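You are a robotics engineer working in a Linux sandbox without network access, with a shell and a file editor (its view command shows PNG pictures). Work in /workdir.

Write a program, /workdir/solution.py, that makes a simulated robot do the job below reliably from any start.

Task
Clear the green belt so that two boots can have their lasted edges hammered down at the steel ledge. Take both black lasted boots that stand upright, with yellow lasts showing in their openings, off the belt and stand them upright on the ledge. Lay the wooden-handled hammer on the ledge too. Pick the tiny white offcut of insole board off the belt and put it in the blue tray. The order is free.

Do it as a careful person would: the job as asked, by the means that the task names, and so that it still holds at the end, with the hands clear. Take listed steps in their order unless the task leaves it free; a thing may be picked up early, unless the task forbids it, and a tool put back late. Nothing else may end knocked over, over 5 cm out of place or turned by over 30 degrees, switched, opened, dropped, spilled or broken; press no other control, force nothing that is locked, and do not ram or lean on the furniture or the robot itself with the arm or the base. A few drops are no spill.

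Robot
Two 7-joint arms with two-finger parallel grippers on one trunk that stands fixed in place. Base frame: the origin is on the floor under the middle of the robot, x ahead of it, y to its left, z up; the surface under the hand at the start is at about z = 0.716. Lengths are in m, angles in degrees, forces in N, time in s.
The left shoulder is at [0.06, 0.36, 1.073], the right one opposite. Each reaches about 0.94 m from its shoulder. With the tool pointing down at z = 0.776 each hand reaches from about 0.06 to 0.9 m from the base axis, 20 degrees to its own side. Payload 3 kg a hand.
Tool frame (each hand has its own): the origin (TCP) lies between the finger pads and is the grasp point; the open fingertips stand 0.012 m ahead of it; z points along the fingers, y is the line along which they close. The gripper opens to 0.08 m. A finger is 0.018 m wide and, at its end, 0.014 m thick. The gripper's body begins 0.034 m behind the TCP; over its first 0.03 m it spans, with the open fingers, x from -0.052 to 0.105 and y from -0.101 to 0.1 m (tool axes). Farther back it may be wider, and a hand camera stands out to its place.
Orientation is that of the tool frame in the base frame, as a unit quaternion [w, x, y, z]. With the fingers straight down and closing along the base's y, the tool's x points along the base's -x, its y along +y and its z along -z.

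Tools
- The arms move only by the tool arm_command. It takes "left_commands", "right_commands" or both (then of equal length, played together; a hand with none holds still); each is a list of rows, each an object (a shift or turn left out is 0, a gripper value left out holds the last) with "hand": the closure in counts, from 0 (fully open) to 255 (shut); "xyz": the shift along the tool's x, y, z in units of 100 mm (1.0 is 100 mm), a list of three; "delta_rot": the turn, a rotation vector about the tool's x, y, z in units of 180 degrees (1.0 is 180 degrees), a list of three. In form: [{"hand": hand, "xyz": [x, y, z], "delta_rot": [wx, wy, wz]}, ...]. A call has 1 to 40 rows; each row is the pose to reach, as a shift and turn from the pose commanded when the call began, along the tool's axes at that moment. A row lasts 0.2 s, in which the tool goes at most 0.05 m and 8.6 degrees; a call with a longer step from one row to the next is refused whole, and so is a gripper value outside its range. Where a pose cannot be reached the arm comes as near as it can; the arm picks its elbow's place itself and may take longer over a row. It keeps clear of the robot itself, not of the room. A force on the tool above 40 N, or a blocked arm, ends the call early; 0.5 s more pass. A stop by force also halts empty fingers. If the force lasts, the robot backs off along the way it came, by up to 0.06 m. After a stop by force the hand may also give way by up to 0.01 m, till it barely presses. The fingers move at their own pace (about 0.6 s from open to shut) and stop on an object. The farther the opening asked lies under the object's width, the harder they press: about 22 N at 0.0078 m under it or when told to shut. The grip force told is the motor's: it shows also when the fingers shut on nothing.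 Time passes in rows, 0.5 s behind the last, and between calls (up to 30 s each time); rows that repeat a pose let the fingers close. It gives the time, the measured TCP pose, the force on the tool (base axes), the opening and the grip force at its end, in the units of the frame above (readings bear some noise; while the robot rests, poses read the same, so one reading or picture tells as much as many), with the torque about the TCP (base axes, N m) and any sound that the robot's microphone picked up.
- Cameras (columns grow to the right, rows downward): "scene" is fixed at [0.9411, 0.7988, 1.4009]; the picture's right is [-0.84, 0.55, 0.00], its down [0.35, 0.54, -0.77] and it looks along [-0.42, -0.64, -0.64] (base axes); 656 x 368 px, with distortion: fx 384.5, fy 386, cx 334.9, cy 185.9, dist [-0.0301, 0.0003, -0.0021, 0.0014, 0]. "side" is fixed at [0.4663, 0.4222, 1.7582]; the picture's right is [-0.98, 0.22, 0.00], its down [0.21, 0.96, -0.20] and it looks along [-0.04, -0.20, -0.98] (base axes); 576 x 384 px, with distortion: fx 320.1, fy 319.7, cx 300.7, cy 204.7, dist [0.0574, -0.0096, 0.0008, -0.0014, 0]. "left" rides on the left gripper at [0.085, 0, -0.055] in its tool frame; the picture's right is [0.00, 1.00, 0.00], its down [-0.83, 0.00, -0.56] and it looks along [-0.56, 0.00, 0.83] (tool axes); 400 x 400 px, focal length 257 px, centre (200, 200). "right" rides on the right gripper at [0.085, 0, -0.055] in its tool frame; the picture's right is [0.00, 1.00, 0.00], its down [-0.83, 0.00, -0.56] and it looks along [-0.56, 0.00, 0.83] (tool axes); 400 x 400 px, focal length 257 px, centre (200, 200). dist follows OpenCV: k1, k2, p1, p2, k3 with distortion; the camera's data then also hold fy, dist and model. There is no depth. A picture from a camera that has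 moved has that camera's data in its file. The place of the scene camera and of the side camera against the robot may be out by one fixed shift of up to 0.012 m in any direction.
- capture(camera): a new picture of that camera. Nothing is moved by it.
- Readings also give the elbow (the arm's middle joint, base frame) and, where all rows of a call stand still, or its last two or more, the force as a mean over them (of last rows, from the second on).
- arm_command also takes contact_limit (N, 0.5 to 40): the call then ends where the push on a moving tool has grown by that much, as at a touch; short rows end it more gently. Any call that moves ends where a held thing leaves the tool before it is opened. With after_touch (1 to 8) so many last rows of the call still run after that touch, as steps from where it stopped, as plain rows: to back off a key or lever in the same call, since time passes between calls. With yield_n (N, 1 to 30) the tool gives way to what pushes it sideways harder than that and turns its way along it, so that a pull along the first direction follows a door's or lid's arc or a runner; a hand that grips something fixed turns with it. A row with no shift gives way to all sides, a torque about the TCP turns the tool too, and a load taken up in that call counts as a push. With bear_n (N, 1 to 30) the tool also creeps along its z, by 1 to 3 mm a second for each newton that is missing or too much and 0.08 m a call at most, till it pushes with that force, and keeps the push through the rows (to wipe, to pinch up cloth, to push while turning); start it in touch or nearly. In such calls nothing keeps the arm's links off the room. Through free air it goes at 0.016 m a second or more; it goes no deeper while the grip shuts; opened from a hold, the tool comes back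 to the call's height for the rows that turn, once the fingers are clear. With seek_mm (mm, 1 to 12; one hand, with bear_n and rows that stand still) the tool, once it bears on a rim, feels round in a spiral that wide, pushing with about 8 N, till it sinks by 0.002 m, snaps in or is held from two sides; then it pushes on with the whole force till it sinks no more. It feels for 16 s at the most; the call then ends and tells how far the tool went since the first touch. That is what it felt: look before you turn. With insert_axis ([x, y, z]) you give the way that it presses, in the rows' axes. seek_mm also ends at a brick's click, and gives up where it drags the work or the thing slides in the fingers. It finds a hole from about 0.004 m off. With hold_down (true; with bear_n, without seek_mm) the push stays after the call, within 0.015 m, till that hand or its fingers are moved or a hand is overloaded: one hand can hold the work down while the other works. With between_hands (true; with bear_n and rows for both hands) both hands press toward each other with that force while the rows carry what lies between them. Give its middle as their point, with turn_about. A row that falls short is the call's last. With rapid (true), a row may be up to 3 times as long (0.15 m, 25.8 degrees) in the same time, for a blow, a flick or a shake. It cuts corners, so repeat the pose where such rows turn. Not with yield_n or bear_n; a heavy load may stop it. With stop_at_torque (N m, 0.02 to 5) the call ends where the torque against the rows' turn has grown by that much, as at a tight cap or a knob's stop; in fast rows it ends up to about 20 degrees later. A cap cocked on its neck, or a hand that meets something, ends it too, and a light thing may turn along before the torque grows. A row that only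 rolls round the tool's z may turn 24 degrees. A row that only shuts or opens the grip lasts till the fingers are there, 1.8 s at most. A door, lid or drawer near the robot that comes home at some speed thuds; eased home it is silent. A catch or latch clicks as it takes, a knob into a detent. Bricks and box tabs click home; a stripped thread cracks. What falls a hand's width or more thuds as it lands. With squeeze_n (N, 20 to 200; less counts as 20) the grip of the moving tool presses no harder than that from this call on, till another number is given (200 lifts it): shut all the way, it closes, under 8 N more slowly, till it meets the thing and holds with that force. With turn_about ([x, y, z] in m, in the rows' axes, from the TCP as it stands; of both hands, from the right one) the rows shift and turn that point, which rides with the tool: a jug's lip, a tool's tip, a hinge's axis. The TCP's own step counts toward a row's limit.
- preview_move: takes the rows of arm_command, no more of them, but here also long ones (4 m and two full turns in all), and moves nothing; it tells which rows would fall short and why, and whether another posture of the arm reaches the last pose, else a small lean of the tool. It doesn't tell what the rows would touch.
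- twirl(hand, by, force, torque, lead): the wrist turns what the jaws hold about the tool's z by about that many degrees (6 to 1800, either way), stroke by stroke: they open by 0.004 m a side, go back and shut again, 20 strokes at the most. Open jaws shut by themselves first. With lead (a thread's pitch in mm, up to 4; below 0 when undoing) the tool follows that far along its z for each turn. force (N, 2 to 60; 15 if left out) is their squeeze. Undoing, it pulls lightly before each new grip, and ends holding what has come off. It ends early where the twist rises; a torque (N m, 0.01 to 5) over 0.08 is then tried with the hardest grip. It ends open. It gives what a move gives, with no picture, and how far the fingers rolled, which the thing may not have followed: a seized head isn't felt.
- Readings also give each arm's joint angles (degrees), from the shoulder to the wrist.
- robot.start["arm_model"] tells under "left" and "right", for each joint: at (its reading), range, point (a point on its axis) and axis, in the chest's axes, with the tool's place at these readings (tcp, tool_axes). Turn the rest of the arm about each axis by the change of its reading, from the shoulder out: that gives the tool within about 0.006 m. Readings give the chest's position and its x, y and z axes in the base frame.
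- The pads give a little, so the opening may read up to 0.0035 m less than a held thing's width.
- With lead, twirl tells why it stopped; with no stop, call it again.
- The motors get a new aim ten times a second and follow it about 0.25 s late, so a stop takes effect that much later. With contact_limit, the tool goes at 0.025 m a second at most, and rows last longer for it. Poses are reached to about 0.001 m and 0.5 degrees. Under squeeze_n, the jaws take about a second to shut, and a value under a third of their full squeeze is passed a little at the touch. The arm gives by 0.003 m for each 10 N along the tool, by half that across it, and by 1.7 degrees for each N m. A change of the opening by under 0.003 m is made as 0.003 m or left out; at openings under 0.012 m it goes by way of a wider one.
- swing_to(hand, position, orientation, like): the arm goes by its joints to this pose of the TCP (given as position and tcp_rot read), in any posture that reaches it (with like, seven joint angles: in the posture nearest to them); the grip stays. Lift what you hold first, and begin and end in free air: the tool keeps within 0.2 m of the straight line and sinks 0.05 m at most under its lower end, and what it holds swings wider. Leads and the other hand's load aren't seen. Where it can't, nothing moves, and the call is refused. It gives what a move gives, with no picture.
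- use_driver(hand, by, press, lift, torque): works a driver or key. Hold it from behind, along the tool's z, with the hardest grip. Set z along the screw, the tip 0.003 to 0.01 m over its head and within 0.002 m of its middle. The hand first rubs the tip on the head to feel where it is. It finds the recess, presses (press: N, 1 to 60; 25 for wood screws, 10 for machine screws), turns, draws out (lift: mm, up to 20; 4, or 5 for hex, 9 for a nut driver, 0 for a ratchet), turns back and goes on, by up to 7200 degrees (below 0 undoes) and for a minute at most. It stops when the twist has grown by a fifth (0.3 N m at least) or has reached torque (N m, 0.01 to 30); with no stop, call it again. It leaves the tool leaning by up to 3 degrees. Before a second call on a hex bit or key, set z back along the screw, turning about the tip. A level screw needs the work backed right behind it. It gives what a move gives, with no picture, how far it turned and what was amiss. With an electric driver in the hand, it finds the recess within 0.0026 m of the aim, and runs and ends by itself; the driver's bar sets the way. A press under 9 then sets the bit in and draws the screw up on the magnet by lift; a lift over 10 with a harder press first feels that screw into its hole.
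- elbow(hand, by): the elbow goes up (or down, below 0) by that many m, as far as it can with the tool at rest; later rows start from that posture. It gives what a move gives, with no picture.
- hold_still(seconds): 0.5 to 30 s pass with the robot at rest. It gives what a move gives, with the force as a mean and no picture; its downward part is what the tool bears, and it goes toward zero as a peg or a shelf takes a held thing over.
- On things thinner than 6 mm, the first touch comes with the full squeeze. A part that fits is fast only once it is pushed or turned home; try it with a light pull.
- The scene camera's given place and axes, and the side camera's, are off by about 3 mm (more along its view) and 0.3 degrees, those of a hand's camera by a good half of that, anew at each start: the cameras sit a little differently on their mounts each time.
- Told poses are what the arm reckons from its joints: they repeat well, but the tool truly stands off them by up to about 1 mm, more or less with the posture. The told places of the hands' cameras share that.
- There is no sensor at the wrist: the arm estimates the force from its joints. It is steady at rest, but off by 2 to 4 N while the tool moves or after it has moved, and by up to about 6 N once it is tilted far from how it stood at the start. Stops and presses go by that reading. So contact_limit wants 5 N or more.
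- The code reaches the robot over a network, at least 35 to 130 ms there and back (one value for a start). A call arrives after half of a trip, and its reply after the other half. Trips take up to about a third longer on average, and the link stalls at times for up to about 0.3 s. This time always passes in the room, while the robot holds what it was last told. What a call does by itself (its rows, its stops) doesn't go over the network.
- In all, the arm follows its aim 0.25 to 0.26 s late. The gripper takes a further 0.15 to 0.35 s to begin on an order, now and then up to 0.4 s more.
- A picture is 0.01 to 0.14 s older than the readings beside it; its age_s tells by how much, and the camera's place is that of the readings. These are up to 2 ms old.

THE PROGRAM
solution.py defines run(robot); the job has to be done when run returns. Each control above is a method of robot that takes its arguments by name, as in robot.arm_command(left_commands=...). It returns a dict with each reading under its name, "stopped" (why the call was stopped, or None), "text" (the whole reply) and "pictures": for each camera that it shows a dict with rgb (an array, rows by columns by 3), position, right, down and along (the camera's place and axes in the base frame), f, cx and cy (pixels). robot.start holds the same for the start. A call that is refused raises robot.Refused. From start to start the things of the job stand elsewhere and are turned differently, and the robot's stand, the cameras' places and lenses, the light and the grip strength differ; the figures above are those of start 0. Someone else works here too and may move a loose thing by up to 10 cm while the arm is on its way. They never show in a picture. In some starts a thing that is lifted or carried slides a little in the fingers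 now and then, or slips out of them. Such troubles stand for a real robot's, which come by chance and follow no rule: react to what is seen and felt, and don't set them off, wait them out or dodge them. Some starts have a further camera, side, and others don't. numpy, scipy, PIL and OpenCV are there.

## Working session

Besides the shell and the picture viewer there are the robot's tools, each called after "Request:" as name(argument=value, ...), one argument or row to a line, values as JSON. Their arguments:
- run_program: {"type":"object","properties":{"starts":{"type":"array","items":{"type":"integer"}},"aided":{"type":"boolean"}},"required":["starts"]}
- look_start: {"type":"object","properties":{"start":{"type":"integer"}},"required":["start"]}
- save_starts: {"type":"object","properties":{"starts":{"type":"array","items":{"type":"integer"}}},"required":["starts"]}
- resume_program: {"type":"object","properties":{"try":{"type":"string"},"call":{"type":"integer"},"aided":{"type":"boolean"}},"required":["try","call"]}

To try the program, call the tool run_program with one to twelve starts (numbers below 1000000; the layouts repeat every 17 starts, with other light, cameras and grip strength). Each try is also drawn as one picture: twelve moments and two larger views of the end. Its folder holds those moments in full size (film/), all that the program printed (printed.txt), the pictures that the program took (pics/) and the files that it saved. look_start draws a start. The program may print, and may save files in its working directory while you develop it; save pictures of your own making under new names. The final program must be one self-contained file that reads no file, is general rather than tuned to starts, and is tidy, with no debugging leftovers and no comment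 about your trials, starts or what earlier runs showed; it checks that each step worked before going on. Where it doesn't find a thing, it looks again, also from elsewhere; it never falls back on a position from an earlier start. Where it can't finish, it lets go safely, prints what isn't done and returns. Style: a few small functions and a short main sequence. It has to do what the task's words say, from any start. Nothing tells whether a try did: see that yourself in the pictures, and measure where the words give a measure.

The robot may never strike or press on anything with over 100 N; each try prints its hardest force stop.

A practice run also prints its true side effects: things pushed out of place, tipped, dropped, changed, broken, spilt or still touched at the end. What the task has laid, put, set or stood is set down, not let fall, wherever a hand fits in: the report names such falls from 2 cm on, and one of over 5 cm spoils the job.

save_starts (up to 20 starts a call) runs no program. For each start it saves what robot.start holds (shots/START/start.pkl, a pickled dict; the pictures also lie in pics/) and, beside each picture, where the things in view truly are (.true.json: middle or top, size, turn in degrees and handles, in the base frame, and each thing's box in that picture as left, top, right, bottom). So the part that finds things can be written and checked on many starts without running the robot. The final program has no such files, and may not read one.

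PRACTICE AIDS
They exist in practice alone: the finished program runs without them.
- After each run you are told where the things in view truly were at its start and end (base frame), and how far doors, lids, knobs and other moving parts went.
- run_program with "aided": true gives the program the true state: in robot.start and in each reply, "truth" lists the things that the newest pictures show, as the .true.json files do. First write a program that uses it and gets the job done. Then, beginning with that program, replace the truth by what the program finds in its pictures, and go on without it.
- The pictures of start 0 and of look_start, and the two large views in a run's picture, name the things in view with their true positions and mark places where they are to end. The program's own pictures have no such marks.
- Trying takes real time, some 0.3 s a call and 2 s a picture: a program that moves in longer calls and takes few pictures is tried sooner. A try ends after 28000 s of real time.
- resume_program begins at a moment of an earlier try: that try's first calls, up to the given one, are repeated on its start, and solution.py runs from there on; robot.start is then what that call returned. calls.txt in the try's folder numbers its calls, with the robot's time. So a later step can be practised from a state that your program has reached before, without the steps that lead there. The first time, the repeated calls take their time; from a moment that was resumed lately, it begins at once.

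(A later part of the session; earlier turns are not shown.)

```bash
cd /workdir; ls; ls runs | tail -12; cat solution.py
```

```text
__pycache__
base.py
build.sh
carve.py
colours.py
dev_tail.py
fitboot.py
geo.py
hull.pkl
mont.py
pics
pr.sh
proto.py
protolib.py
runs
shots
show.py
solution.py
src
start0
t_all.py
t_c2.py
t_c3.py
t_c4.py
t_close.py
t_dbg.py
t_find.py
t_fp.py
t_fp2.py
t_free.py
t_off.py
t_ov.py
t_plan.py
t_post.py
t_post2.py
t_post3.py
t_post4.py
t_post5.py
t_syn.py
tl.py
v
views8.pkl
034_start115
035_start115
036_start115
037_start132
037_start133
037_start134
037_start135
037_start136
037_start137
037_start138
037_start139
037_start140
"""Clear the belt: stand both boots and lay the hammer on the ledge, put the offcut in the tray.

Things are found by fitting their silhouettes to the pictures of the hand cameras.
The pose of a thing is (x, y, z, yaw), with z at its underside; the pose of a tool is
(x, y, z, yaw, pitch). Lengths are in m and angles in degrees, in the base frame.
"""
from collections import Counter
from dataclasses import dataclass, replace
from itertools import combinations, groupby, product

import cv2
import numpy as np
from scipy import ndimage
from scipy.spatial.distance import cdist
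from scipy.spatial.transform import Rotation

BELT_Z, LEDGE_Z, LEDGE_WIDTH = 0.716, 0.720, 0.22
BELT_COLOUR = np.array([43.0, 93.0, 92.0])
CELL = 0.004
XS, YS = np.arange(0.16, 1.12, CELL), np.arange(-0.64, 1.0, CELL)
CAMERA_AT = np.array([0.085, 0.0, -0.055])


# ---------------------------------------------------------------- shapes

def loft(*rings):
    """Convex pieces between level ovals, each given as (back, front, half width, height) in mm."""
    a = np.linspace(0, 2 * np.pi, 16, endpoint=False)
    ovals = [np.c_[(back + front + (front - back) * np.cos(a)) / 2, half * np.sin(a), np.full(16, z)]
             for back, front, half, z in rings]
    return [np.vstack(pair) / 1000 for pair in zip(ovals, ovals[1:])]


def box(xs, ys, zs):
    """One convex piece, from its bounds in mm."""
    return [np.array(list(product(xs, ys, zs))) / 1000]


def hull(*parts):
    """One convex piece round several."""
    return [np.vstack([piece for part in parts for piece in part])]


BOOT = {"leather": loft((-112, -12, 32, 2), (-114, 20, 32, 15), (-108, 10, 29, 51), (-99, -10, 25, 93),
                        (-108, -1, 19, 112))
        + loft((-56, 113, 36, 0), (-20, 113, 41, 17), (-45, 95, 36, 33), (-60, 10, 28, 55))
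        + box((-111, -104), (-5, 5), (105, 127))}
LAST = {"yellow": loft((-88, -22, 11, 99), (-88, -22, 11, 100))}
HAMMERS = [{"wood": hull(box([-111], (-11, 11), (4, 17)), box([75], (-9, 9), (9, 21))),
            "head": hull(box((77, 98), [-12 * side, 13 * side], (6, 25)), box((68, 73), [67 * side], (8, 22)))
            + hull(box((81, 94), [-12 * side], (9, 21)), box((76, 99), [-49 * side], (5, 25)))} for side in (1, -1)]
OFFCUT = {"board": box((-18, 18), (-5, 5), (0, 3))}
TRAY = {"plastic": box((-80, 80), (-55, 55), (0, 6))
        + [piece for s in (1, -1) for piece in box((-83, 83), (55 * s, 60 * s), (4, 35))
           + box((80 * s, 85 * s), (-58, 58), (4, 35))]}


def wrap(angle):
    return (angle + 180) % 360 - 180


def put(points, poses):
    """Points (n, 3) of a thing in the base frame, for one pose or for many."""
    poses = np.asarray(poses, float)[..., None, :]
    c, s = np.cos(np.radians(poses[..., 3])), np.sin(np.radians(poses[..., 3]))
    x, y, z = np.asarray(points, float).T
    return np.stack(np.broadcast_arrays(c * x - s * y, s * x + c * y, z), -1) + poses[..., :3]


def local(points, pose):
    """Points of the base frame in the frame of a thing."""
    return put(np.atleast_2d(points) - pose[:3], [0, 0, 0, -pose[3]]).reshape(np.shape(points))


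def cells(points, xs=XS, ys=YS):
    """The index of points in a map."""
    return tuple(np.clip(np.rint((points[..., k] - grid[0]) / (grid[1] - grid[0])).astype(int), 0, len(grid) - 1)
                 for k, grid in enumerate((xs, ys)))


def tool_points(points, poses):
    """Points (n, 3) of the tool frame in the base frame; yaw and pitch 0 is fingers down."""
    poses = np.asarray(poses, float)[..., None, :]
    c, s = np.cos(np.radians(poses[..., 4])), np.sin(np.radians(poses[..., 4]))
    cy, sy = np.cos(np.radians(poses[..., 3])), np.sin(np.radians(poses[..., 3]))
    x, y, z = np.asarray(points, float).T
    ahead = -c * x - s * z
    return np.stack([cy * ahead - sy * y, sy * ahead + cy * y, s * x - c * z], -1) + poses[..., :3]


def fill(image, corners, value):
    """Fill the convex hull of corners, given as (column, row)."""
    cv2.fillConvexPoly(image, cv2.convexHull(np.round(corners * 16).astype(np.int32)), value, shift=4)


# ---------------------------------------------------------------- seeing

def balanced(rgb):
    """The picture, smoothed and scaled so that the belt has its usual colour."""
    image = cv2.GaussianBlur(rgb.astype(np.float32), (0, 0), 0.7)
    r, g, b = image.transpose(2, 0, 1)
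    belt = image[(g > 1.55 * r) & (g > 0.88 * b) & (g > 35)]
    return image * (BELT_COLOUR / np.median(belt, axis=0)).astype(np.float32) if len(belt) > 3000 else image


def colour_masks(image):
    r, g, b = image.transpose(2, 0, 1)
    green = cv2.GaussianBlur(g - (r + b) / 2, (0, 0), 0.7) > 0.13 * g + 1.5
    warm = (g > 1.15 * b + 3) & (r > 0.68 * g)
    yellow, wood = warm & (g > 1.02 * r), (r > 1.05 * g + 2) & (r > 1.25 * b + 4)
    blue = (b > 1.2 * g + 4) & (b > 1.55 * r + 10) & (b > 60)
    belt = green & ~warm
    dark = (np.maximum(g, b) < 75) & ~belt & ~blue & ~wood
    return {"belt": belt, "yellow": yellow, "brown": wood, "blue": blue, "leather": dark | yellow,
            "wood": wood | warm, "steel": ~belt & ~wood, "plastic": blue | dark & (b > 1.15 * g) & (b > 1.3 * r)}


class View:
    """A picture of a hand camera, with masks for the colours that matter."""

    def __init__(self, picture, tool_pose, opening):
        self.position = np.array(picture["position"])
        self.axes = np.array([picture["right"], picture["down"], picture["along"]])
        self.focal, self.centre = picture["f"], np.array([picture["cx"], picture["cy"]]) - 0.5
        self.image = balanced(picture["rgb"])
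        self.masks = colour_masks(self.image)
        fingers = np.zeros(self.image.shape[:2], np.uint8)
        inner = 500 * opening - 2
        for s in (1, -1):
            pad = box((-12, 12), (s * inner, s * (inner + 20)), (-12, 15))
            stem = box((-14, 14), (s * (inner + 3), s * (inner + 36)), (-45, -5))
            fill(fingers, self.pixels(tool_points(pad[0], tool_pose)), 1)
            fill(fingers, self.pixels(tool_points(np.vstack([pad[0][1::2] - [0, 0, 0.012], stem[0]]), tool_pose)), 1)
        self.open = fingers == 0
        self.plain = self.plain_steel()
        # A hammer's head is steel like the ledge, but a disc of this radius (in pixels) does not fit on it.
        radius = 0.014 * self.focal / (self.position[2] - BELT_Z)
        ledge = ndimage.distance_transform_edt(ndimage.distance_transform_edt(self.plain) < radius) <= radius
        self.masks["head"] = self.masks["steel"] & ~ledge

    def pixels(self, points):
        rays = (points - self.position) @ self.axes.T
        return self.centre + self.focal * rays[..., :2] / np.maximum(rays[..., 2:], 0.005)

    def ground(self, pixels, z):
        """Where the rays through these pixels come down to height z."""
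        rays = np.c_[(pixels - self.centre) / self.focal, np.ones(len(pixels))] @ self.axes
        return self.position + rays * ((z - self.position[2]) / np.minimum(rays[:, 2], -0.01))[:, None]

    def from_above(self, image, z, xs=XS, ys=YS):
        """An image of this view as a map of the plane at height z; 0 where it is not seen."""
        uv = self.pixels(np.stack(np.meshgrid(xs, ys, z, indexing="ij"), -1)[:, :, 0]).astype(np.float32)
        return cv2.remap(image.astype(np.float32), uv[..., 0], uv[..., 1], cv2.INTER_LINEAR)

    def blobs(self, colour, z, least):
        """The patches of a colour, each as points at height z."""
        labels, count = ndimage.label(ndimage.binary_closing(self.masks[colour] & self.open, iterations=2))
        patches = (np.argwhere(labels == n + 1)[:, ::-1] for n in range(count))
        return [self.ground(patch, z) for patch in patches if len(patch) >= least]

    def plain_steel(self):
        """The pixels that are smooth and grey."""
        grey = np.log(cv2.GaussianBlur(self.image.mean(axis=2), (0, 0), 0.8) + 8)
        coloured = np.any([self.masks[colour] for colour in ("leather", "belt", "blue", "wood")], axis=0)
        return (np.hypot(*np.gradient(grey)) < 0.05) & ~coloured & self.open

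    def beside(self, things):
        """The pixels that lie well off these things."""
        cover = np.zeros(self.open.shape, np.uint8)
        for thing in things:
            for piece in thing.pieces:
                fill(cover, self.pixels(put(piece, thing.pose)), 1)
        return ~ndimage.binary_dilation(cover, iterations=8) & self.open

    def overlap(self, pieces, pose, colour):
        """How many pixels the pieces cover in the open view, and how many of these have the colour."""
        corners = [self.pixels(put(piece, pose)) for piece in pieces]
        every = np.vstack(corners)
        low, high = (np.clip(edge, 0, self.open.shape[::-1]).astype(int) for edge in (every.min(0), every.max(0) + 2))
        if (high <= low).any():
            return 0, 0
        cover = np.zeros((high - low)[::-1], np.uint8)
        for piece in corners:
            fill(cover, piece - low, 1)
        window = np.s_[low[1]:high[1], low[0]:high[0]]
        cover = (cover > 0) & self.open[window]
        return np.count_nonzero(cover), np.count_nonzero(cover & self.masks[colour][window])


def match(shape, pose, views):
    """Pixels of the right colour less pixels of a wrong one under the shape, and the share that is right."""
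    covered, right = np.sum([view.overlap(pieces, pose, colour)
                             for colour, pieces in shape.items() for view in views], axis=0)
    return 2 * right - covered, right / max(covered, 200)


def fit(shape, pose, views):
    """The best matching pose near the given one."""
    pose = np.array(pose, float)
    best = match(shape, pose, views)
    for step in (0.008, 0.004, 0.002, 0.001):
        for _ in range(12):
            shifts = [np.r_[put([move], [0, 0, 0, pose[3]])[0], turn] for s in (step, -step)
                      for move, turn in (((s, 0, 0), 0), ((0, s, 0), 0), ((0, 0, 0), 570 * s),
                                         ((0, s / 2, 0), 450 * s), ((0, s / 2, 0), -450 * s))]
            score, shift = max(((match(shape, pose + shift, views), shift) for shift in shifts), key=lambda m: m[0])
            if score[0] <= best[0]:
                break
            best, pose = score, pose + shift
    return pose, best


def long_axis(points):
    """Middle, direction, length and width of a patch of points."""
    middle = points.mean(axis=0)
    spread, axes = np.linalg.eigh(np.cov(points[:, :2].T))
    width, length = np.sqrt(12 * np.abs(spread))
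    return middle, np.degrees(np.arctan2(axes[1, 1], axes[0, 1])), length, width


# ---------------------------------------------------------------- finding

LEAST_MATCH = {"boot": 0.82, "hammer": 0.65, "tray": 0.55}
BOOT_AXIS = np.linspace([-0.08, 0, 0], [0.08, 0, 0], 9)
OFFCUT_RIM = np.array([(x, y, 0) for x in range(-24, 25, 6) for y in (-11, 11)]
                      + [(x, y, 0) for x in (-24, 24) for y in (-5, 0, 5)]) / 1000


@dataclass(eq=False)
class Thing:
    """A thing that was found; its shape gives convex pieces for each colour mask."""
    name: str
    shape: dict
    pose: np.ndarray
    score: float

    @property
    def pieces(self):
        return [piece for pieces in self.shape.values() for piece in pieces]

    @property
    def footprint(self):
        """Points that cover the underside, in the thing's own frame."""
        mask = np.zeros((51, 51), np.uint8)
        for piece in self.pieces:
            fill(mask, piece[:, :2] / 0.006 + 25, 1)
        return np.c_[columns - 25, rows - 25, 0 * rows] * 0.006


def fitted(name, shapes, seed_groups, views):
    """The things that match from the best seed pose of each group, the best first."""
    things = []
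    for seeds in seed_groups:
        shape, seed = max(product(shapes, seeds), key=lambda guess: match(*guess, views)[0])
        pose, (score, _) = fit(shape, seed, views)
        if max(match(shape, pose, [view])[1] for view in views) > LEAST_MATCH[name]:
            things.append(Thing(name, shape, pose, score))
    return sorted(things, key=lambda thing: -thing.score)


def ground_z(point, edge):
    return LEDGE_Z if point[0] < edge else BELT_Z


def seeds_round(point, along, yaws, edge):
    """Poses of a thing that has this point at that place along its axis."""
    return [np.r_[put([[-along, 0, 0]], [*point[:2], ground_z(point, edge), yaw])[0], yaw] for yaw in yaws]


def find_boots(views, edge):
    """The two upright boots that match best and do not overlap, sought all round each yellow last."""
    lasts = []
    for patch in sorted((patch for view in views for patch in view.blobs("yellow", BELT_Z + 0.1, 100)), key=len)[::-1]:
        if all(np.linalg.norm(patch.mean(axis=0) - last) > 0.015 for last in lasts):
            lasts.append(patch.mean(axis=0))
    groups = [seeds_round(last, -0.055, range(yaw, yaw + 90, 15), edge) for last in lasts for yaw in (0, 90, 180, 270)]
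    boots = [boot for boot in fitted("boot", [BOOT], groups, views)
             if max(match(LAST, boot.pose, [view])[1] for view in views) > 0.45]
    pairs = [(one, other) for one, other in combinations(boots, 2)
             if cdist(put(BOOT_AXIS, one.pose), put(BOOT_AXIS, other.pose)).min() > 0.045]
    return max(pairs, key=lambda pair: pair[0].score + pair[1].score, default=boots[:1])


def find_hammers(views, edge):
    handles = [long_axis(patch) for view in views for patch in view.blobs("brown", BELT_Z + 0.015, 150)]
    return fitted("hammer", HAMMERS, [seeds_round(middle, -0.018, [yaw + flip], edge)
                                      for middle, yaw, _, _ in handles for flip in (0, 180)], views)


def find_trays(views, edge):
    middles = [patch.mean(axis=0) for view in views for patch in view.blobs("blue", LEDGE_Z + 0.015, 600)]
    return fitted("tray", [TRAY], [seeds_round(middle, 0, range(0, 180, 15), edge) for middle in middles
                                   if edge - LEDGE_WIDTH < middle[0] < edge + 0.2], views)


def light_patches(view, z, image, contrast, setting):
    """Small patches at height z that stand out in an image and lie in that setting, each as pose, length and width."""
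    xs, ys = np.arange(XS[0], XS[-1], 0.001), np.arange(YS[0], YS[-1], 0.001)
    values, seen, setting = (view.from_above(layer, z + 0.003, xs, ys) for layer in (image, view.open, setting))
    ground = cv2.medianBlur(np.clip(np.rint(values), 1, 255).astype(np.uint8), 41).astype(np.float32)
< truncated lines 357-540 >
....5

    def go(self, target, step=0.04, **options):
        """Move straight to the pose, at most a step a row. True if the tool got there."""
        way = target - self.pose
        count = int(np.ceil(max(np.linalg.norm(way[:3]) / step, np.hypot(*way[3:]) / 6, 1)))
        poses = self.pose + np.outer(np.arange(1, count + 1) / count, way)
        for part in np.array_split(poses, -(-count // 28)):
            back = self.turn.inv()
            rows = [{"xyz": list(10 * back.apply(pose[:3] - self.pose[:3])),
                     "delta_rot": list((back * orientation(pose)).as_rotvec() / np.pi)} for pose in part]
            self.command(rows, **options)
            if self.stopped or not self.is_at(part[-1]):
                return False
        return True

    def swing(self, target, tuck=0):
        """Travel through free air. The elbow ends upright, or turned inward by the tuck, and so clear of the room."""
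        target = self.unwound(target)
        bearing = self.bearing(target)
        like = [tuck - self.sign * bearing, 10, -tuck, 120, 0, 55, self.sign * (target[3] - bearing)]
        try:
            self.read(self.robot.swing_to(hand=self.side, position=list(target[:3]), like=like,
                                          orientation=list(np.roll(orientation(target).as_quat(), 1))))
        except self.robot.Refused:
            return self.go(target)
        return self.is_at(target)

    def feel_down(self, pose, step, beyond=0.0):
        """Go down to the pose, or so far beyond it, till something bears. Tells how far above the pose that was."""
        for _ in range(4):
            before = self.pose[2]
            if self.go(raised(pose, -beyond), step, contact_limit=5) or self.dropped():
                break
            if min(before - self.pose[2], self.pose[2] - pose[2]) < 0.0015:
                break
        return self.pose[2] - pose[2]

    def grip(self, opening, **options):
        if abs(opening - self.opening) > 0.003:
            self.command([{"hand": int(round(255 * (1 - opening / 0.08)))}], **options)

    def dropped(self):
        return "left the tool" in self.stopped

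    def rise(self):
        if self.pose[2] < TRAVEL_Z - 0.06:
            self.go(raised(self.pose, 0.05), 0.012)
            self.go(at_height(self.pose, TRAVEL_Z))

    def park(self):
        self.rise()
        if not self.is_at(PARKED[self.side]):
            self.swing(PARKED[self.side])

    def look(self):
        return View(self.robot.capture(camera=self.side)["pictures"][self.side], self.pose, self.opening)

    def look_from(self, x, y, z, pitch):
        """A view with the camera at this place and the fingers out of its way."""
        self.swing(np.r_[[x, y, z] - tool_points([CAMERA_AT], [0, 0, 0, 0, pitch])[0], 0, pitch])
        self.grip(0.08)
        return self.look()


# ---------------------------------------------------------------- planning

@dataclass(frozen=True)
class Grip:
    """A way to hold a thing, in its own frame."""
    along: float
    tip_height: float
    turn: float
    opening: float
    held_width: tuple
    cost: float
    pitch_cost: float = 0
    pitch: float = 0

    def tool_pose(self, poses):
        poses = np.asarray(poses, float)
        pitch = np.radians(self.pitch)
        height = self.tip_height + 0.012 * np.cos(pitch) + 0.009 * abs(np.sin(pitch))
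        yaw = poses[..., 3:] + self.turn
        return np.concatenate([put([[self.along, 0, height]], poses)[..., 0, :], yaw, 0 * yaw + self.pitch], -1)


GRIPS = {
    "boot": [Grip(-0.022, 0.080, 0, 0.08, (0.024, 0.056), 0)],
    "hammer": [Grip(along, height, 0, opening, (0.014, 0.028), cost) for along, height, opening, cost in (
        (0.052, 0.0035, 0.05, 0), (0.052, 0.0035, 0.036, 1), (0.052, 0.007, 0.05, 1.5), (0.02, 0.0035, 0.05, 9))],
    # Pitched fingertips touch the ground with one edge only, so they should meet the offcut squarely in its middle.
    "offcut": [Grip(0, 0, turn, opening, (0.005, 0.016), cost + abs(turn) / 20, 0.4 if turn else 0.03)
               for opening, cost in ((0.032, 0), (0.022, 1)) for turn in (0, -15, 15)]
    + [Grip(along, 0, 0, 0.022, (0.005, 0.016), 2.5, 0.4) for along in (-0.012, 0.012)]
    + [Grip(0, 0, 90, 0.052, (0.03, 0.04), 2.5, 0.4)],
}
PITCHES = (0, -10, 10, -18, 18, 26, 34)
HEADROOM = {"boot": 0.038, "hammer": 0.03, "offcut": 0.014}
PALM = np.array(list(product(np.linspace(-0.045, 0.105, 9), np.linspace(-0.101, 0.101, 11), [-0.034]))
                + list(product((-0.06, 0.12), np.linspace(-0.11, 0.11, 12), [-0.064])))


@dataclass
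class Plan:
    """Which arm takes a thing and how, the tool pose that sets it down, and a pose on the way there."""
    arm: Arm
    thing: Thing
    grip: Grip
    place: np.ndarray
    via: np.ndarray = None

    @property
    def grasp(self):
        return self.arm.unwound(self.grip.tool_pose(self.thing.pose))

    @property
    def key(self):
        return self.thing.name, self.arm.side, self.grip, *np.round(self.thing.pose[:2] / 0.03)


def hand_points(opening):
    """The underside of the hand in the tool frame, with room to spare under the palm."""
    fingers = [(x, side * (opening / 2 + y), z) for x in (-0.009, 0.009) for side in (1, -1)
               for y, z in ((0, 0.012), (0.014, 0.012), (0.022, -0.012))]
    return np.vstack([fingers, PALM + [0, 0, 0.008]])


def gap(points, heights):
    """The least height of the points over the map."""
    return np.min(points[..., 2] - heights[cells(points)], axis=-1)


def pose_cost(arm, poses, opening, heights, ground):
    """How awkward it is to come down to these poses, for the arm and among the things."""
    strain = np.max([arm.strain(poses + [0, 0, up, 0, 0]) for up in (0, 0.06, 0.13, 0.2)], axis=0)
    room = gap(tool_points(hand_points(opening), poses), np.where(heights > ground + 0.001, heights, 0))
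    return 2 * strain + (poses[..., 4] / 20) ** 2 + np.where(room > -0.002, 150 * np.maximum(0.01 - room, 0), np.inf)


def ledge_spots(scene, thing):
    """Poses in which the thing lies on steel that is bare or that only it covers now, and their costs."""
    covered = ndimage.binary_dilation(height_map(thing), iterations=5) & (scene.heights(without=thing) <= LEDGE_Z)
    room = CELL * ndimage.distance_transform_edt(scene.bare | covered & ndimage.binary_erosion(scene.ledge))
    middles = [(XS[i], YS[j]) for i, j in np.argwhere(room > 0.016) if i % 2 == 0 and j % 2 == 0]
    poses = np.array([(x, y, LEDGE_Z, yaw) for x, y in middles for yaw in range(0, 360, 10)]).reshape(-1, 4)
    for points in (thing.footprint[::25], thing.footprint):
        spare = room[cells(put(points, poses))].min(axis=-1)
        poses, spare = poses[spare > 0.006], spare[spare > 0.006]
    costs = (np.maximum(0.028 - spare, 0) / 0.0055) ** 2
    if thing.name == "boot":
        # The boots go to the far end of the bare stretch, to leave room for what follows.
        nearest = put(thing.footprint, poses)[..., 1].min(axis=-1)
        costs += 20 * (nearest.max(initial=-1) - nearest)
    best = np.argsort(costs)[:1500]
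    return poses[best], costs[best]


def tray_places(tray, grip):
    """Tool poses that lay the offcut on the tray's floor, and their costs."""
    options = list(product((0, -0.025, 0.025), (0, -0.012, 0.012), range(0, 360, 20), PITCHES))
    places = [replace(grip, pitch=pitch).tool_pose(np.r_[put([[x, y, 0.0055]], tray.pose)[0], yaw])
              for x, y, yaw, pitch in options]
    costs = [30 * np.hypot(x, y) + abs(pitch - grip.pitch) / 20 for x, y, _, pitch in options]
    return np.array(places), np.array(costs)


def best_route(plan, heights):
    """The cost of the easiest way from the grasp to the place, and the pose it goes by, at the height it needs."""
    start, end = at_height(plan.grasp, plan.place[2]), plan.place
    vias = np.array([start + (end - start) * [part, part, 0, turn, turn] + [dx, dy, 0, 0, 0] for part, turn, dx, dy
                     in product((0, 0.5, 1), (0, 0.5, 1), (0, 0.07, 0.14), (0, -0.07, 0.07))])[:, None]
    steps = np.linspace(0, 1, 18)[:, None]
    poses = np.concatenate([start + (vias - start) * steps, vias + (end - vias) * steps], axis=1)
    cargo = local(put(plan.thing.footprint[::3], plan.thing.pose), plan.grasp)
    room = np.minimum(gap(put(cargo, poses[..., :4]), heights), gap(tool_points(PALM, poses), heights)).min(axis=1)
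    lifts = np.maximum(HEADROOM[plan.thing.name] - room, 0.015)
    poses[..., 2] += lifts[:, None]
    length = np.linalg.norm(np.diff(poses[..., :4], axis=1) * [1, 1, 0, 0.002], axis=-1).sum(axis=1)
    costs = 50 * lifts + 2 * length + plan.arm.strain(poses).max(axis=1)
    best = np.argmin(costs)
    return costs[best], poses[best, len(steps)]


def best_plan(scene, thing, arms, tried):
    """The cost of the easiest plan to move the thing, and that plan."""
    if thing.name == "offcut" and scene.tray is None:
        return np.inf, None
    heights, own = scene.heights(without=thing), ndimage.maximum_filter(height_map(thing), 5)
    spots, spot_costs = (None, None) if thing.name == "offcut" else ledge_spots(scene, thing)
    options = []
    for arm, grip, flip, pitch in product(arms, GRIPS[thing.name], (0, 180), PITCHES):
        grip = replace(grip, turn=grip.turn + flip, pitch=pitch)
        trial = Plan(arm, thing, grip, None)
        cost = (grip.cost + grip.pitch_cost * abs(pitch) + tried[trial.key] ** 2
                + pose_cost(arm, trial.grasp, grip.opening, heights, thing.pose[2]))
        if np.isinf(cost) or gap(tool_points(PALM, trial.grasp), own) < -0.004:
            continue
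        places, costs = tray_places(scene.tray, grip) if spots is None else (grip.tool_pose(spots), spot_costs)
        places = arm.unwound(places)
        costs = (cost + costs + np.abs(places[:, 3] - trial.grasp[3]) / 300
                 + pose_cost(arm, places, grip.opening, heights, LEDGE_Z + 0.006 * (spots is None)))
        options += [(costs[k], replace(trial, place=places[k])) for k in np.argsort(costs)[:6] if np.isfinite(costs[k])]
    routed = [(np.inf, None)]
    for cost, plan in sorted(options, key=lambda option: option[0])[:24]:
        route_cost, plan.via = best_route(plan, heights)
        routed.append((cost + route_cost, plan))
    return min(routed, key=lambda option: option[0])


def next_plan(scene, arms, tried):
    """The easiest plan for the first kind of thing that can be moved now."""
    for _, things in groupby(scene.misplaced(), key=lambda thing: thing.name):
        cost, plan = min((best_plan(scene, thing, arms, tried) for thing in things), key=lambda option: option[0])
        if np.isfinite(cost):
            return plan
    return None


# ---------------------------------------------------------------- the job

ROUNDS = 20
# Places of the camera (x, y, z, pitch): the usual ones, then more for what these do not show.
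LOOKOUTS = [
    {"right": [(0.36, -0.2, 1.22, 15), (0.36, 0.12, 1.22, 15), (0.58, -0.05, 1.17, 5)],
     "left": [(0.56, 0.42, 1.2, 5), (0.36, 0.55, 1.22, 15)]},
    {"right": [(0.66, -0.3, 1.15, 10), (0.48, -0.1, 1.1, 20), (0.62, 0.02, 1.1, 0)],
     "left": [(0.48, 0.25, 1.1, 20), (0.7, 0.2, 1.12, 10), (0.62, 0.6, 1.15, 10)]},
]


def survey(arms):
    """Look over the ledge and the belt, from more places if something is not found."""
    views, scene = [], None
    for lookouts in LOOKOUTS:
        for arm, other in (arms, arms[::-1]):
            other.park()
            arm.rise()
            views += [arm.look_from(*lookout) for lookout in lookouts[arm.side]]
        edge = find_edge(views)
        scene = None if edge is None else Scene(views, edge)
        if scene and not scene.missing():
            break
    for arm in arms:
        arm.park()
    return scene


def approach(plan):
    """Bring the open fingers round the thing, looking on the way. False if it has moved or is out of reach."""
    arm, thing = plan.arm, plan.thing
    arm.grip(plan.grip.opening)
    # From close by, the hammer's head mirrors the belt and seems shifted.
    if not (arm.swing(at_height(plan.grasp, TRAVEL_Z), tuck=20) and still_there(thing, arm.look())
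            and arm.go(raised(plan.grasp, 0.055), 0.02) and still_there(thing, arm.look(), thing.name != "hammer")
            and arm.go(raised(plan.grasp, 0.053)) and arm.feel_down(raised(plan.grasp, 0.005), 0.003) < 0.003):
        return False
    if thing.name == "offcut":
        # It is so thin that the fingertips have to be right on the ground.
        return arm.feel_down(plan.grasp, 0.001, beyond=0.005) < 0.003
    return arm.feel_down(plan.grasp, 0.0015) < 0.004 and still_there(thing, arm.look(), correct=False)


def holds(plan):
    least, most = plan.grip.held_width
    return not plan.arm.dropped() and least < plan.arm.opening < most


def carry(plan, start, end):
    """Lift the thing and take it by the planned way to over the end pose."""
    z = plan.via[2]
    return all(plan.arm.go(pose, step) and holds(plan)
               for pose, step in ((at_height(start, z), 0.008), (plan.via, 0.016), (at_height(end, z), 0.016)))


def set_down(plan, pose):
    """Lower the thing till it is borne. False if that happens well above the pose, or it is lost."""
    early = plan.arm.feel_down(raised(pose, 0.015), 0.003) > 0.003
    if not early and holds(plan):
        plan.arm.feel_down(pose, 0.0015, beyond=0.008)
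    return not early and holds(plan)


def take_back(plan, start):
    """Set what is still held down where it came from or, if that way is barred, right below."""
    if holds(plan):
        carry(plan, plan.arm.pose, start)
    if holds(plan):
        set_down(plan, at_height(plan.arm.pose, start[2]))


def move(plan, tray):
    """Carry out the plan as far as it goes; what cannot be set down in its place is taken back."""
    arm, small = plan.arm, plan.thing.name == "offcut"
    if not approach(plan):
        return
    arm.grip(0, squeeze_n=20 if small else 200)
    start = arm.pose
    placed = (holds(plan) and carry(plan, start, plan.place)
              and (not small or still_there(tray, arm.look())) and set_down(plan, plan.place))
    if not placed:
        take_back(plan, start)
    elif small:
        # The fingertips leave the ground before they open, so as not to drag the tray.
        arm.go(raised(arm.pose, 0.0015))
    arm.grip(plan.grip.opening)


def report(scene):
    missing, misplaced = (scene.missing(), scene.misplaced()) if scene else (["ledge"], [])
    undone = [f"{name} not found" for name in missing] + [f"{thing.name} not in place" for thing in misplaced]
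    print("Not done: " + ", ".join(undone) if undone else "Done.")


def run(robot):
    arms = [Arm(robot, "right"), Arm(robot, "left")]
    tried = Counter()
    scene = survey(arms)
    for _ in range(ROUNDS):
        plan = scene and next_plan(scene, arms, tried)
        if not plan:
            break
        tried[plan.key] += 1
        move(plan, scene.tray)
        scene = survey(arms)
    report(scene)
```

```bash
cd /workdir; sed -n 325,515p solution.py
```

```text
def find_offcuts(views, edge):
    """Patches of the offcut's size and colour, first the one that the views agree on best."""
    found = []
    for view in views:
        for thing in offcut_patches(view, BELT_Z):
            middle = view.pixels(put(np.linspace([-0.01, 0, 0.003], [0.01, 0, 0.003], 5), thing.pose))
            r, g, b = view.image[tuple(np.clip(np.rint(middle[:, ::-1]), 0, len(view.image) - 1).astype(int).T)].mean(0)
            if g > 95 and 0.955 < g / b < 1.05 and 0.76 < r / b < 1 and thing.pose[0] > edge - LEDGE_WIDTH:
                thing.pose[2] = ground_z(thing.pose, edge)
                found.append(thing)
    return sorted(found, key=lambda thing: -thing.score - sum(
        other.score for other in found if np.linalg.norm(other.pose[:2] - thing.pose[:2]) < 0.015))


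def find_edge(views):
    """The x at which the steel ledge gives way to the belt."""
    xs, steps = np.arange(0.25, 0.8, 0.001), []
    for view in views:
        belt = view.from_above(view.masks["belt"] & view.open, LEDGE_Z, xs)
        steel = view.from_above(view.masks["steel"] & ~view.masks["leather"] & view.open, LEDGE_Z, xs)
        step = (ndimage.uniform_filter1d(belt, 30, axis=0, origin=-15)
                + ndimage.uniform_filter1d(steel, 30, axis=0, origin=14))
        steps += list(xs[step.argmax(axis=0)][step.max(axis=0) > 1.8])
    return np.median(steps) - 0.002 if len(steps) > 50 else None


def still_there(thing, view, correct=True):
    """Whether the view shows the thing about where it was; if asked, its pose is then corrected."""
    if thing.name == "offcut":
        poses = [other.pose for other in offcut_patches(view, thing.pose[2])]
    elif thing.name == "hammer" and not correct and match(thing.shape, thing.pose, [view])[1] > 0.82:
        poses = [thing.pose]
    else:
        pose, (_, share) = fit(thing.shape, thing.pose, [view])
        poses = [pose] * int(share > LEAST_MATCH[thing.name] - 0.1)
    for pose in poses:
        change = np.r_[pose[:2] - thing.pose[:2], 0, wrap(2 * (pose[3] - thing.pose[3])) / 2]
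        if np.linalg.norm(change[:2]) < (0.02 if correct else 0.03) and abs(change[3]) < 12:
            thing.pose = thing.pose + change * correct
            return True
    return False


class Scene:
    """What a set of views shows: the things of the job, the bare steel and the height of all else."""

    def __init__(self, views, edge):
        self.edge = edge
        self.boots = find_boots(views, edge)
        self.hammer, self.tray, self.offcut = (next(iter(found), None) for found in (
            find_hammers(views, edge), find_trays(views, edge), find_offcuts(views, edge)))
        self.things = [thing for thing in (*self.boots, self.hammer, self.tray, self.offcut) if thing]
        self.ledge = np.outer((XS > edge - LEDGE_WIDTH) & (XS < edge), np.ones(len(YS), bool))
        plain = np.max([view.from_above(view.plain, LEDGE_Z) for view in views], axis=0) > 0.9
        labels, _ = ndimage.label(plain & self.ledge)
        self.bare = (labels > 0) & (np.bincount(labels.ravel())[labels] > 600)
        shown = np.max([view.from_above(view.beside(self.things), LEDGE_Z) for view in views], axis=0) > 0.9
        clutter = shown & ~self.bare & ndimage.binary_erosion(self.ledge, iterations=2)
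        # A thing that is not known is taken to be as high as it is wide.
        width = ndimage.maximum_filter(2 * CELL * ndimage.distance_transform_edt(clutter), 15)
        self.clutter = np.where(clutter, LEDGE_Z + np.minimum(width, 0.11), 0)

    def heights(self, without):
        """The top of all but one thing, widened a little, over the ground."""
        others = np.max([self.clutter] + [height_map(thing) for thing in self.things if thing is not without], axis=0)
        ground = np.where(ndimage.binary_dilation(self.ledge), LEDGE_Z, BELT_Z)
        return np.maximum(ndimage.maximum_filter(others, 5), ground)

    def on_ledge(self, thing):
        xs = put(thing.footprint, thing.pose)[:, 0]
        return self.edge - LEDGE_WIDTH - 0.008 < xs.min() and xs.max() < self.edge + 0.008

    def in_tray(self, thing):
        return self.tray is not None and bool(np.all(np.abs(local(thing.pose[:3], self.tray.pose)[:2]) < (0.08, 0.055)))

    def misplaced(self):
        """The things that are yet to be moved, the tallest first."""
        return ([thing for thing in (*self.boots, self.hammer) if thing and not self.on_ledge(thing)]
                + [thing for thing in (self.offcut,) if thing and not self.in_tray(thing)])

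    def missing(self):
        return ["boot"] * (2 - len(self.boots)) + [
            name for name in ("hammer", "tray", "offcut") if getattr(self, name) is None]


def height_map(thing):
    layers = np.zeros((len(thing.pieces), len(XS), len(YS)), np.float32)
    for layer, piece in zip(layers, thing.pieces):
        points = put(piece, thing.pose)
        fill(layer, (points[:, 1::-1] - [YS[0], XS[0]]) / CELL, points[:, 2].max())
    return layers.max(axis=0)


# ---------------------------------------------------------------- the arms

TRAVEL_Z = 0.96
PARKED = {"left": (0.5, 0.58, 1.1, 0, 0), "right": (0.5, -0.42, 1.1, 0, 0)}


def orientation(pose):
    return (Rotation.from_euler("z", pose[3], degrees=True) * Rotation.from_matrix(np.diag([-1.0, 1, -1]))
            * Rotation.from_euler("y", pose[4], degrees=True))


def at_height(pose, z):
    return np.r_[pose[:2], z, pose[3:]]


def raised(pose, by):
    return pose + np.array([0, 0, by, 0, 0])


class Arm:
    """One arm with its gripper and camera, and its latest readings."""

    def __init__(self, robot, side):
        self.robot, self.side = robot, side
        self.sign = 1 if side == "left" else -1
        self.shoulder = np.array([0.06, 0.36 * self.sign, 1.073])
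        self.other_hand = PARKED["right" if side == "left" else "left"][1]
        self.read(robot.start)

    def read(self, reply):
        self.stopped, self.opening = reply.get("stopped") or "", reply[self.side + "_width"]
        self.turn = Rotation.from_quat(np.roll(reply[self.side + "_tcp_rot"], -1))
        x, y, _ = self.turn.as_matrix().T
        angles = np.degrees([np.arctan2(-y[0], y[1]), np.arcsin(x[2])])
        self.pose = self.unwound(np.r_[reply[self.side + "_position"], angles])

    def bearing(self, poses):
        return np.degrees(np.arctan2(poses[..., 1] - self.shoulder[1], poses[..., 0] - self.shoulder[0]))

    def roll(self, poses):
        """How far the wrist is turned from the middle of its range."""
        return poses[..., 3] - self.bearing(poses) + 45 * self.sign

    def unwound(self, poses):
        """The same poses, with the yaw counted the way the wrist has to turn."""
        poses = np.array(poses, float)
        poses[..., 3] += wrap(self.roll(poses)) - self.roll(poses)
        return poses

    def strain(self, poses):
        """0 for poses in easy reach, rising to 1 at the limits of the arm, and infinite beyond."""
        flange, ahead = np.moveaxis(tool_points([[0, 0, -0.207], [0, 0, 0.793]], poses) - self.shoulder, -2, 0)
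        along = np.sum(flange * (ahead - flange), axis=-1)
        wrist = np.hypot(along, np.sqrt(np.sum(flange ** 2, axis=-1) - along ** 2) - 0.088)
        # A post stands beside the shoulder, and the elbow swings out farther the lower the hand is.
        outward = self.sign * self.bearing(flange + self.shoulder) - np.where(poses[..., 2] < 0.78, 27, 35)
        apart = self.sign * (poses[..., 1] - self.other_hand)
        worst = np.max([(wrist - 0.67) / 0.042, (0.275 - wrist) / 0.035, (np.abs(self.roll(poses)) - 120) / 28,
                        outward / 9, (0.38 - apart) / 0.15, 0 * wrist], axis=0)
        return np.where(worst < 1, worst ** 2, np.inf)

    def command(self, rows, **options):
        self.read(self.robot.arm_command(**{self.side + "_commands": rows}, **options))

    def is_at(self, pose):
        off = self.pose - pose
        return np.linalg.norm(off[:3]) < 0.005 and np.hypot(wrap(off[3]), off[4]) < 1.5

    def go(self, target, step=0.04, **options):
        """Move straight to the pose, at most a step a row. True if the tool got there."""
        way = target - self.pose
        count = int(np.ceil(max(np.linalg.norm(way[:3]) / step, np.hypot(*way[3:]) / 6, 1)))
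        poses = self.pose + np.outer(np.arange(1, count + 1) / count, way)
        for part in np.array_split(poses, -(-count // 28)):
            back = self.turn.inv()
            rows = [{"xyz": list(10 * back.apply(pose[:3] - self.pose[:3])),
                     "delta_rot": list((back * orientation(pose)).as_rotvec() / np.pi)} for pose in part]
            self.command(rows, **options)
            if self.stopped or not self.is_at(part[-1]):
                return False
        return True

    def swing(self, target, tuck=0):
        """Travel through free air. The elbow ends upright, or turned inward by the tuck, and so clear of the room."""
        target = self.unwound(target)
        bearing = self.bearing(target)
        like = [tuck - self.sign * bearing, 10, -tuck, 120, 0, 55, self.sign * (target[3] - bearing)]
        try:
            self.read(self.robot.swing_to(hand=self.side, position=list(target[:3]), like=like,
                                          orientation=list(np.roll(orientation(target).as_quat(), 1))))
        except self.robot.Refused:
            return self.go(target)
        return self.is_at(target)

    def feel_down(self, pose, step, beyond=0.0):
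        """Go down to the pose, or so far beyond it, till something bears. Tells how far above the pose that was."""
        for _ in range(4):
```

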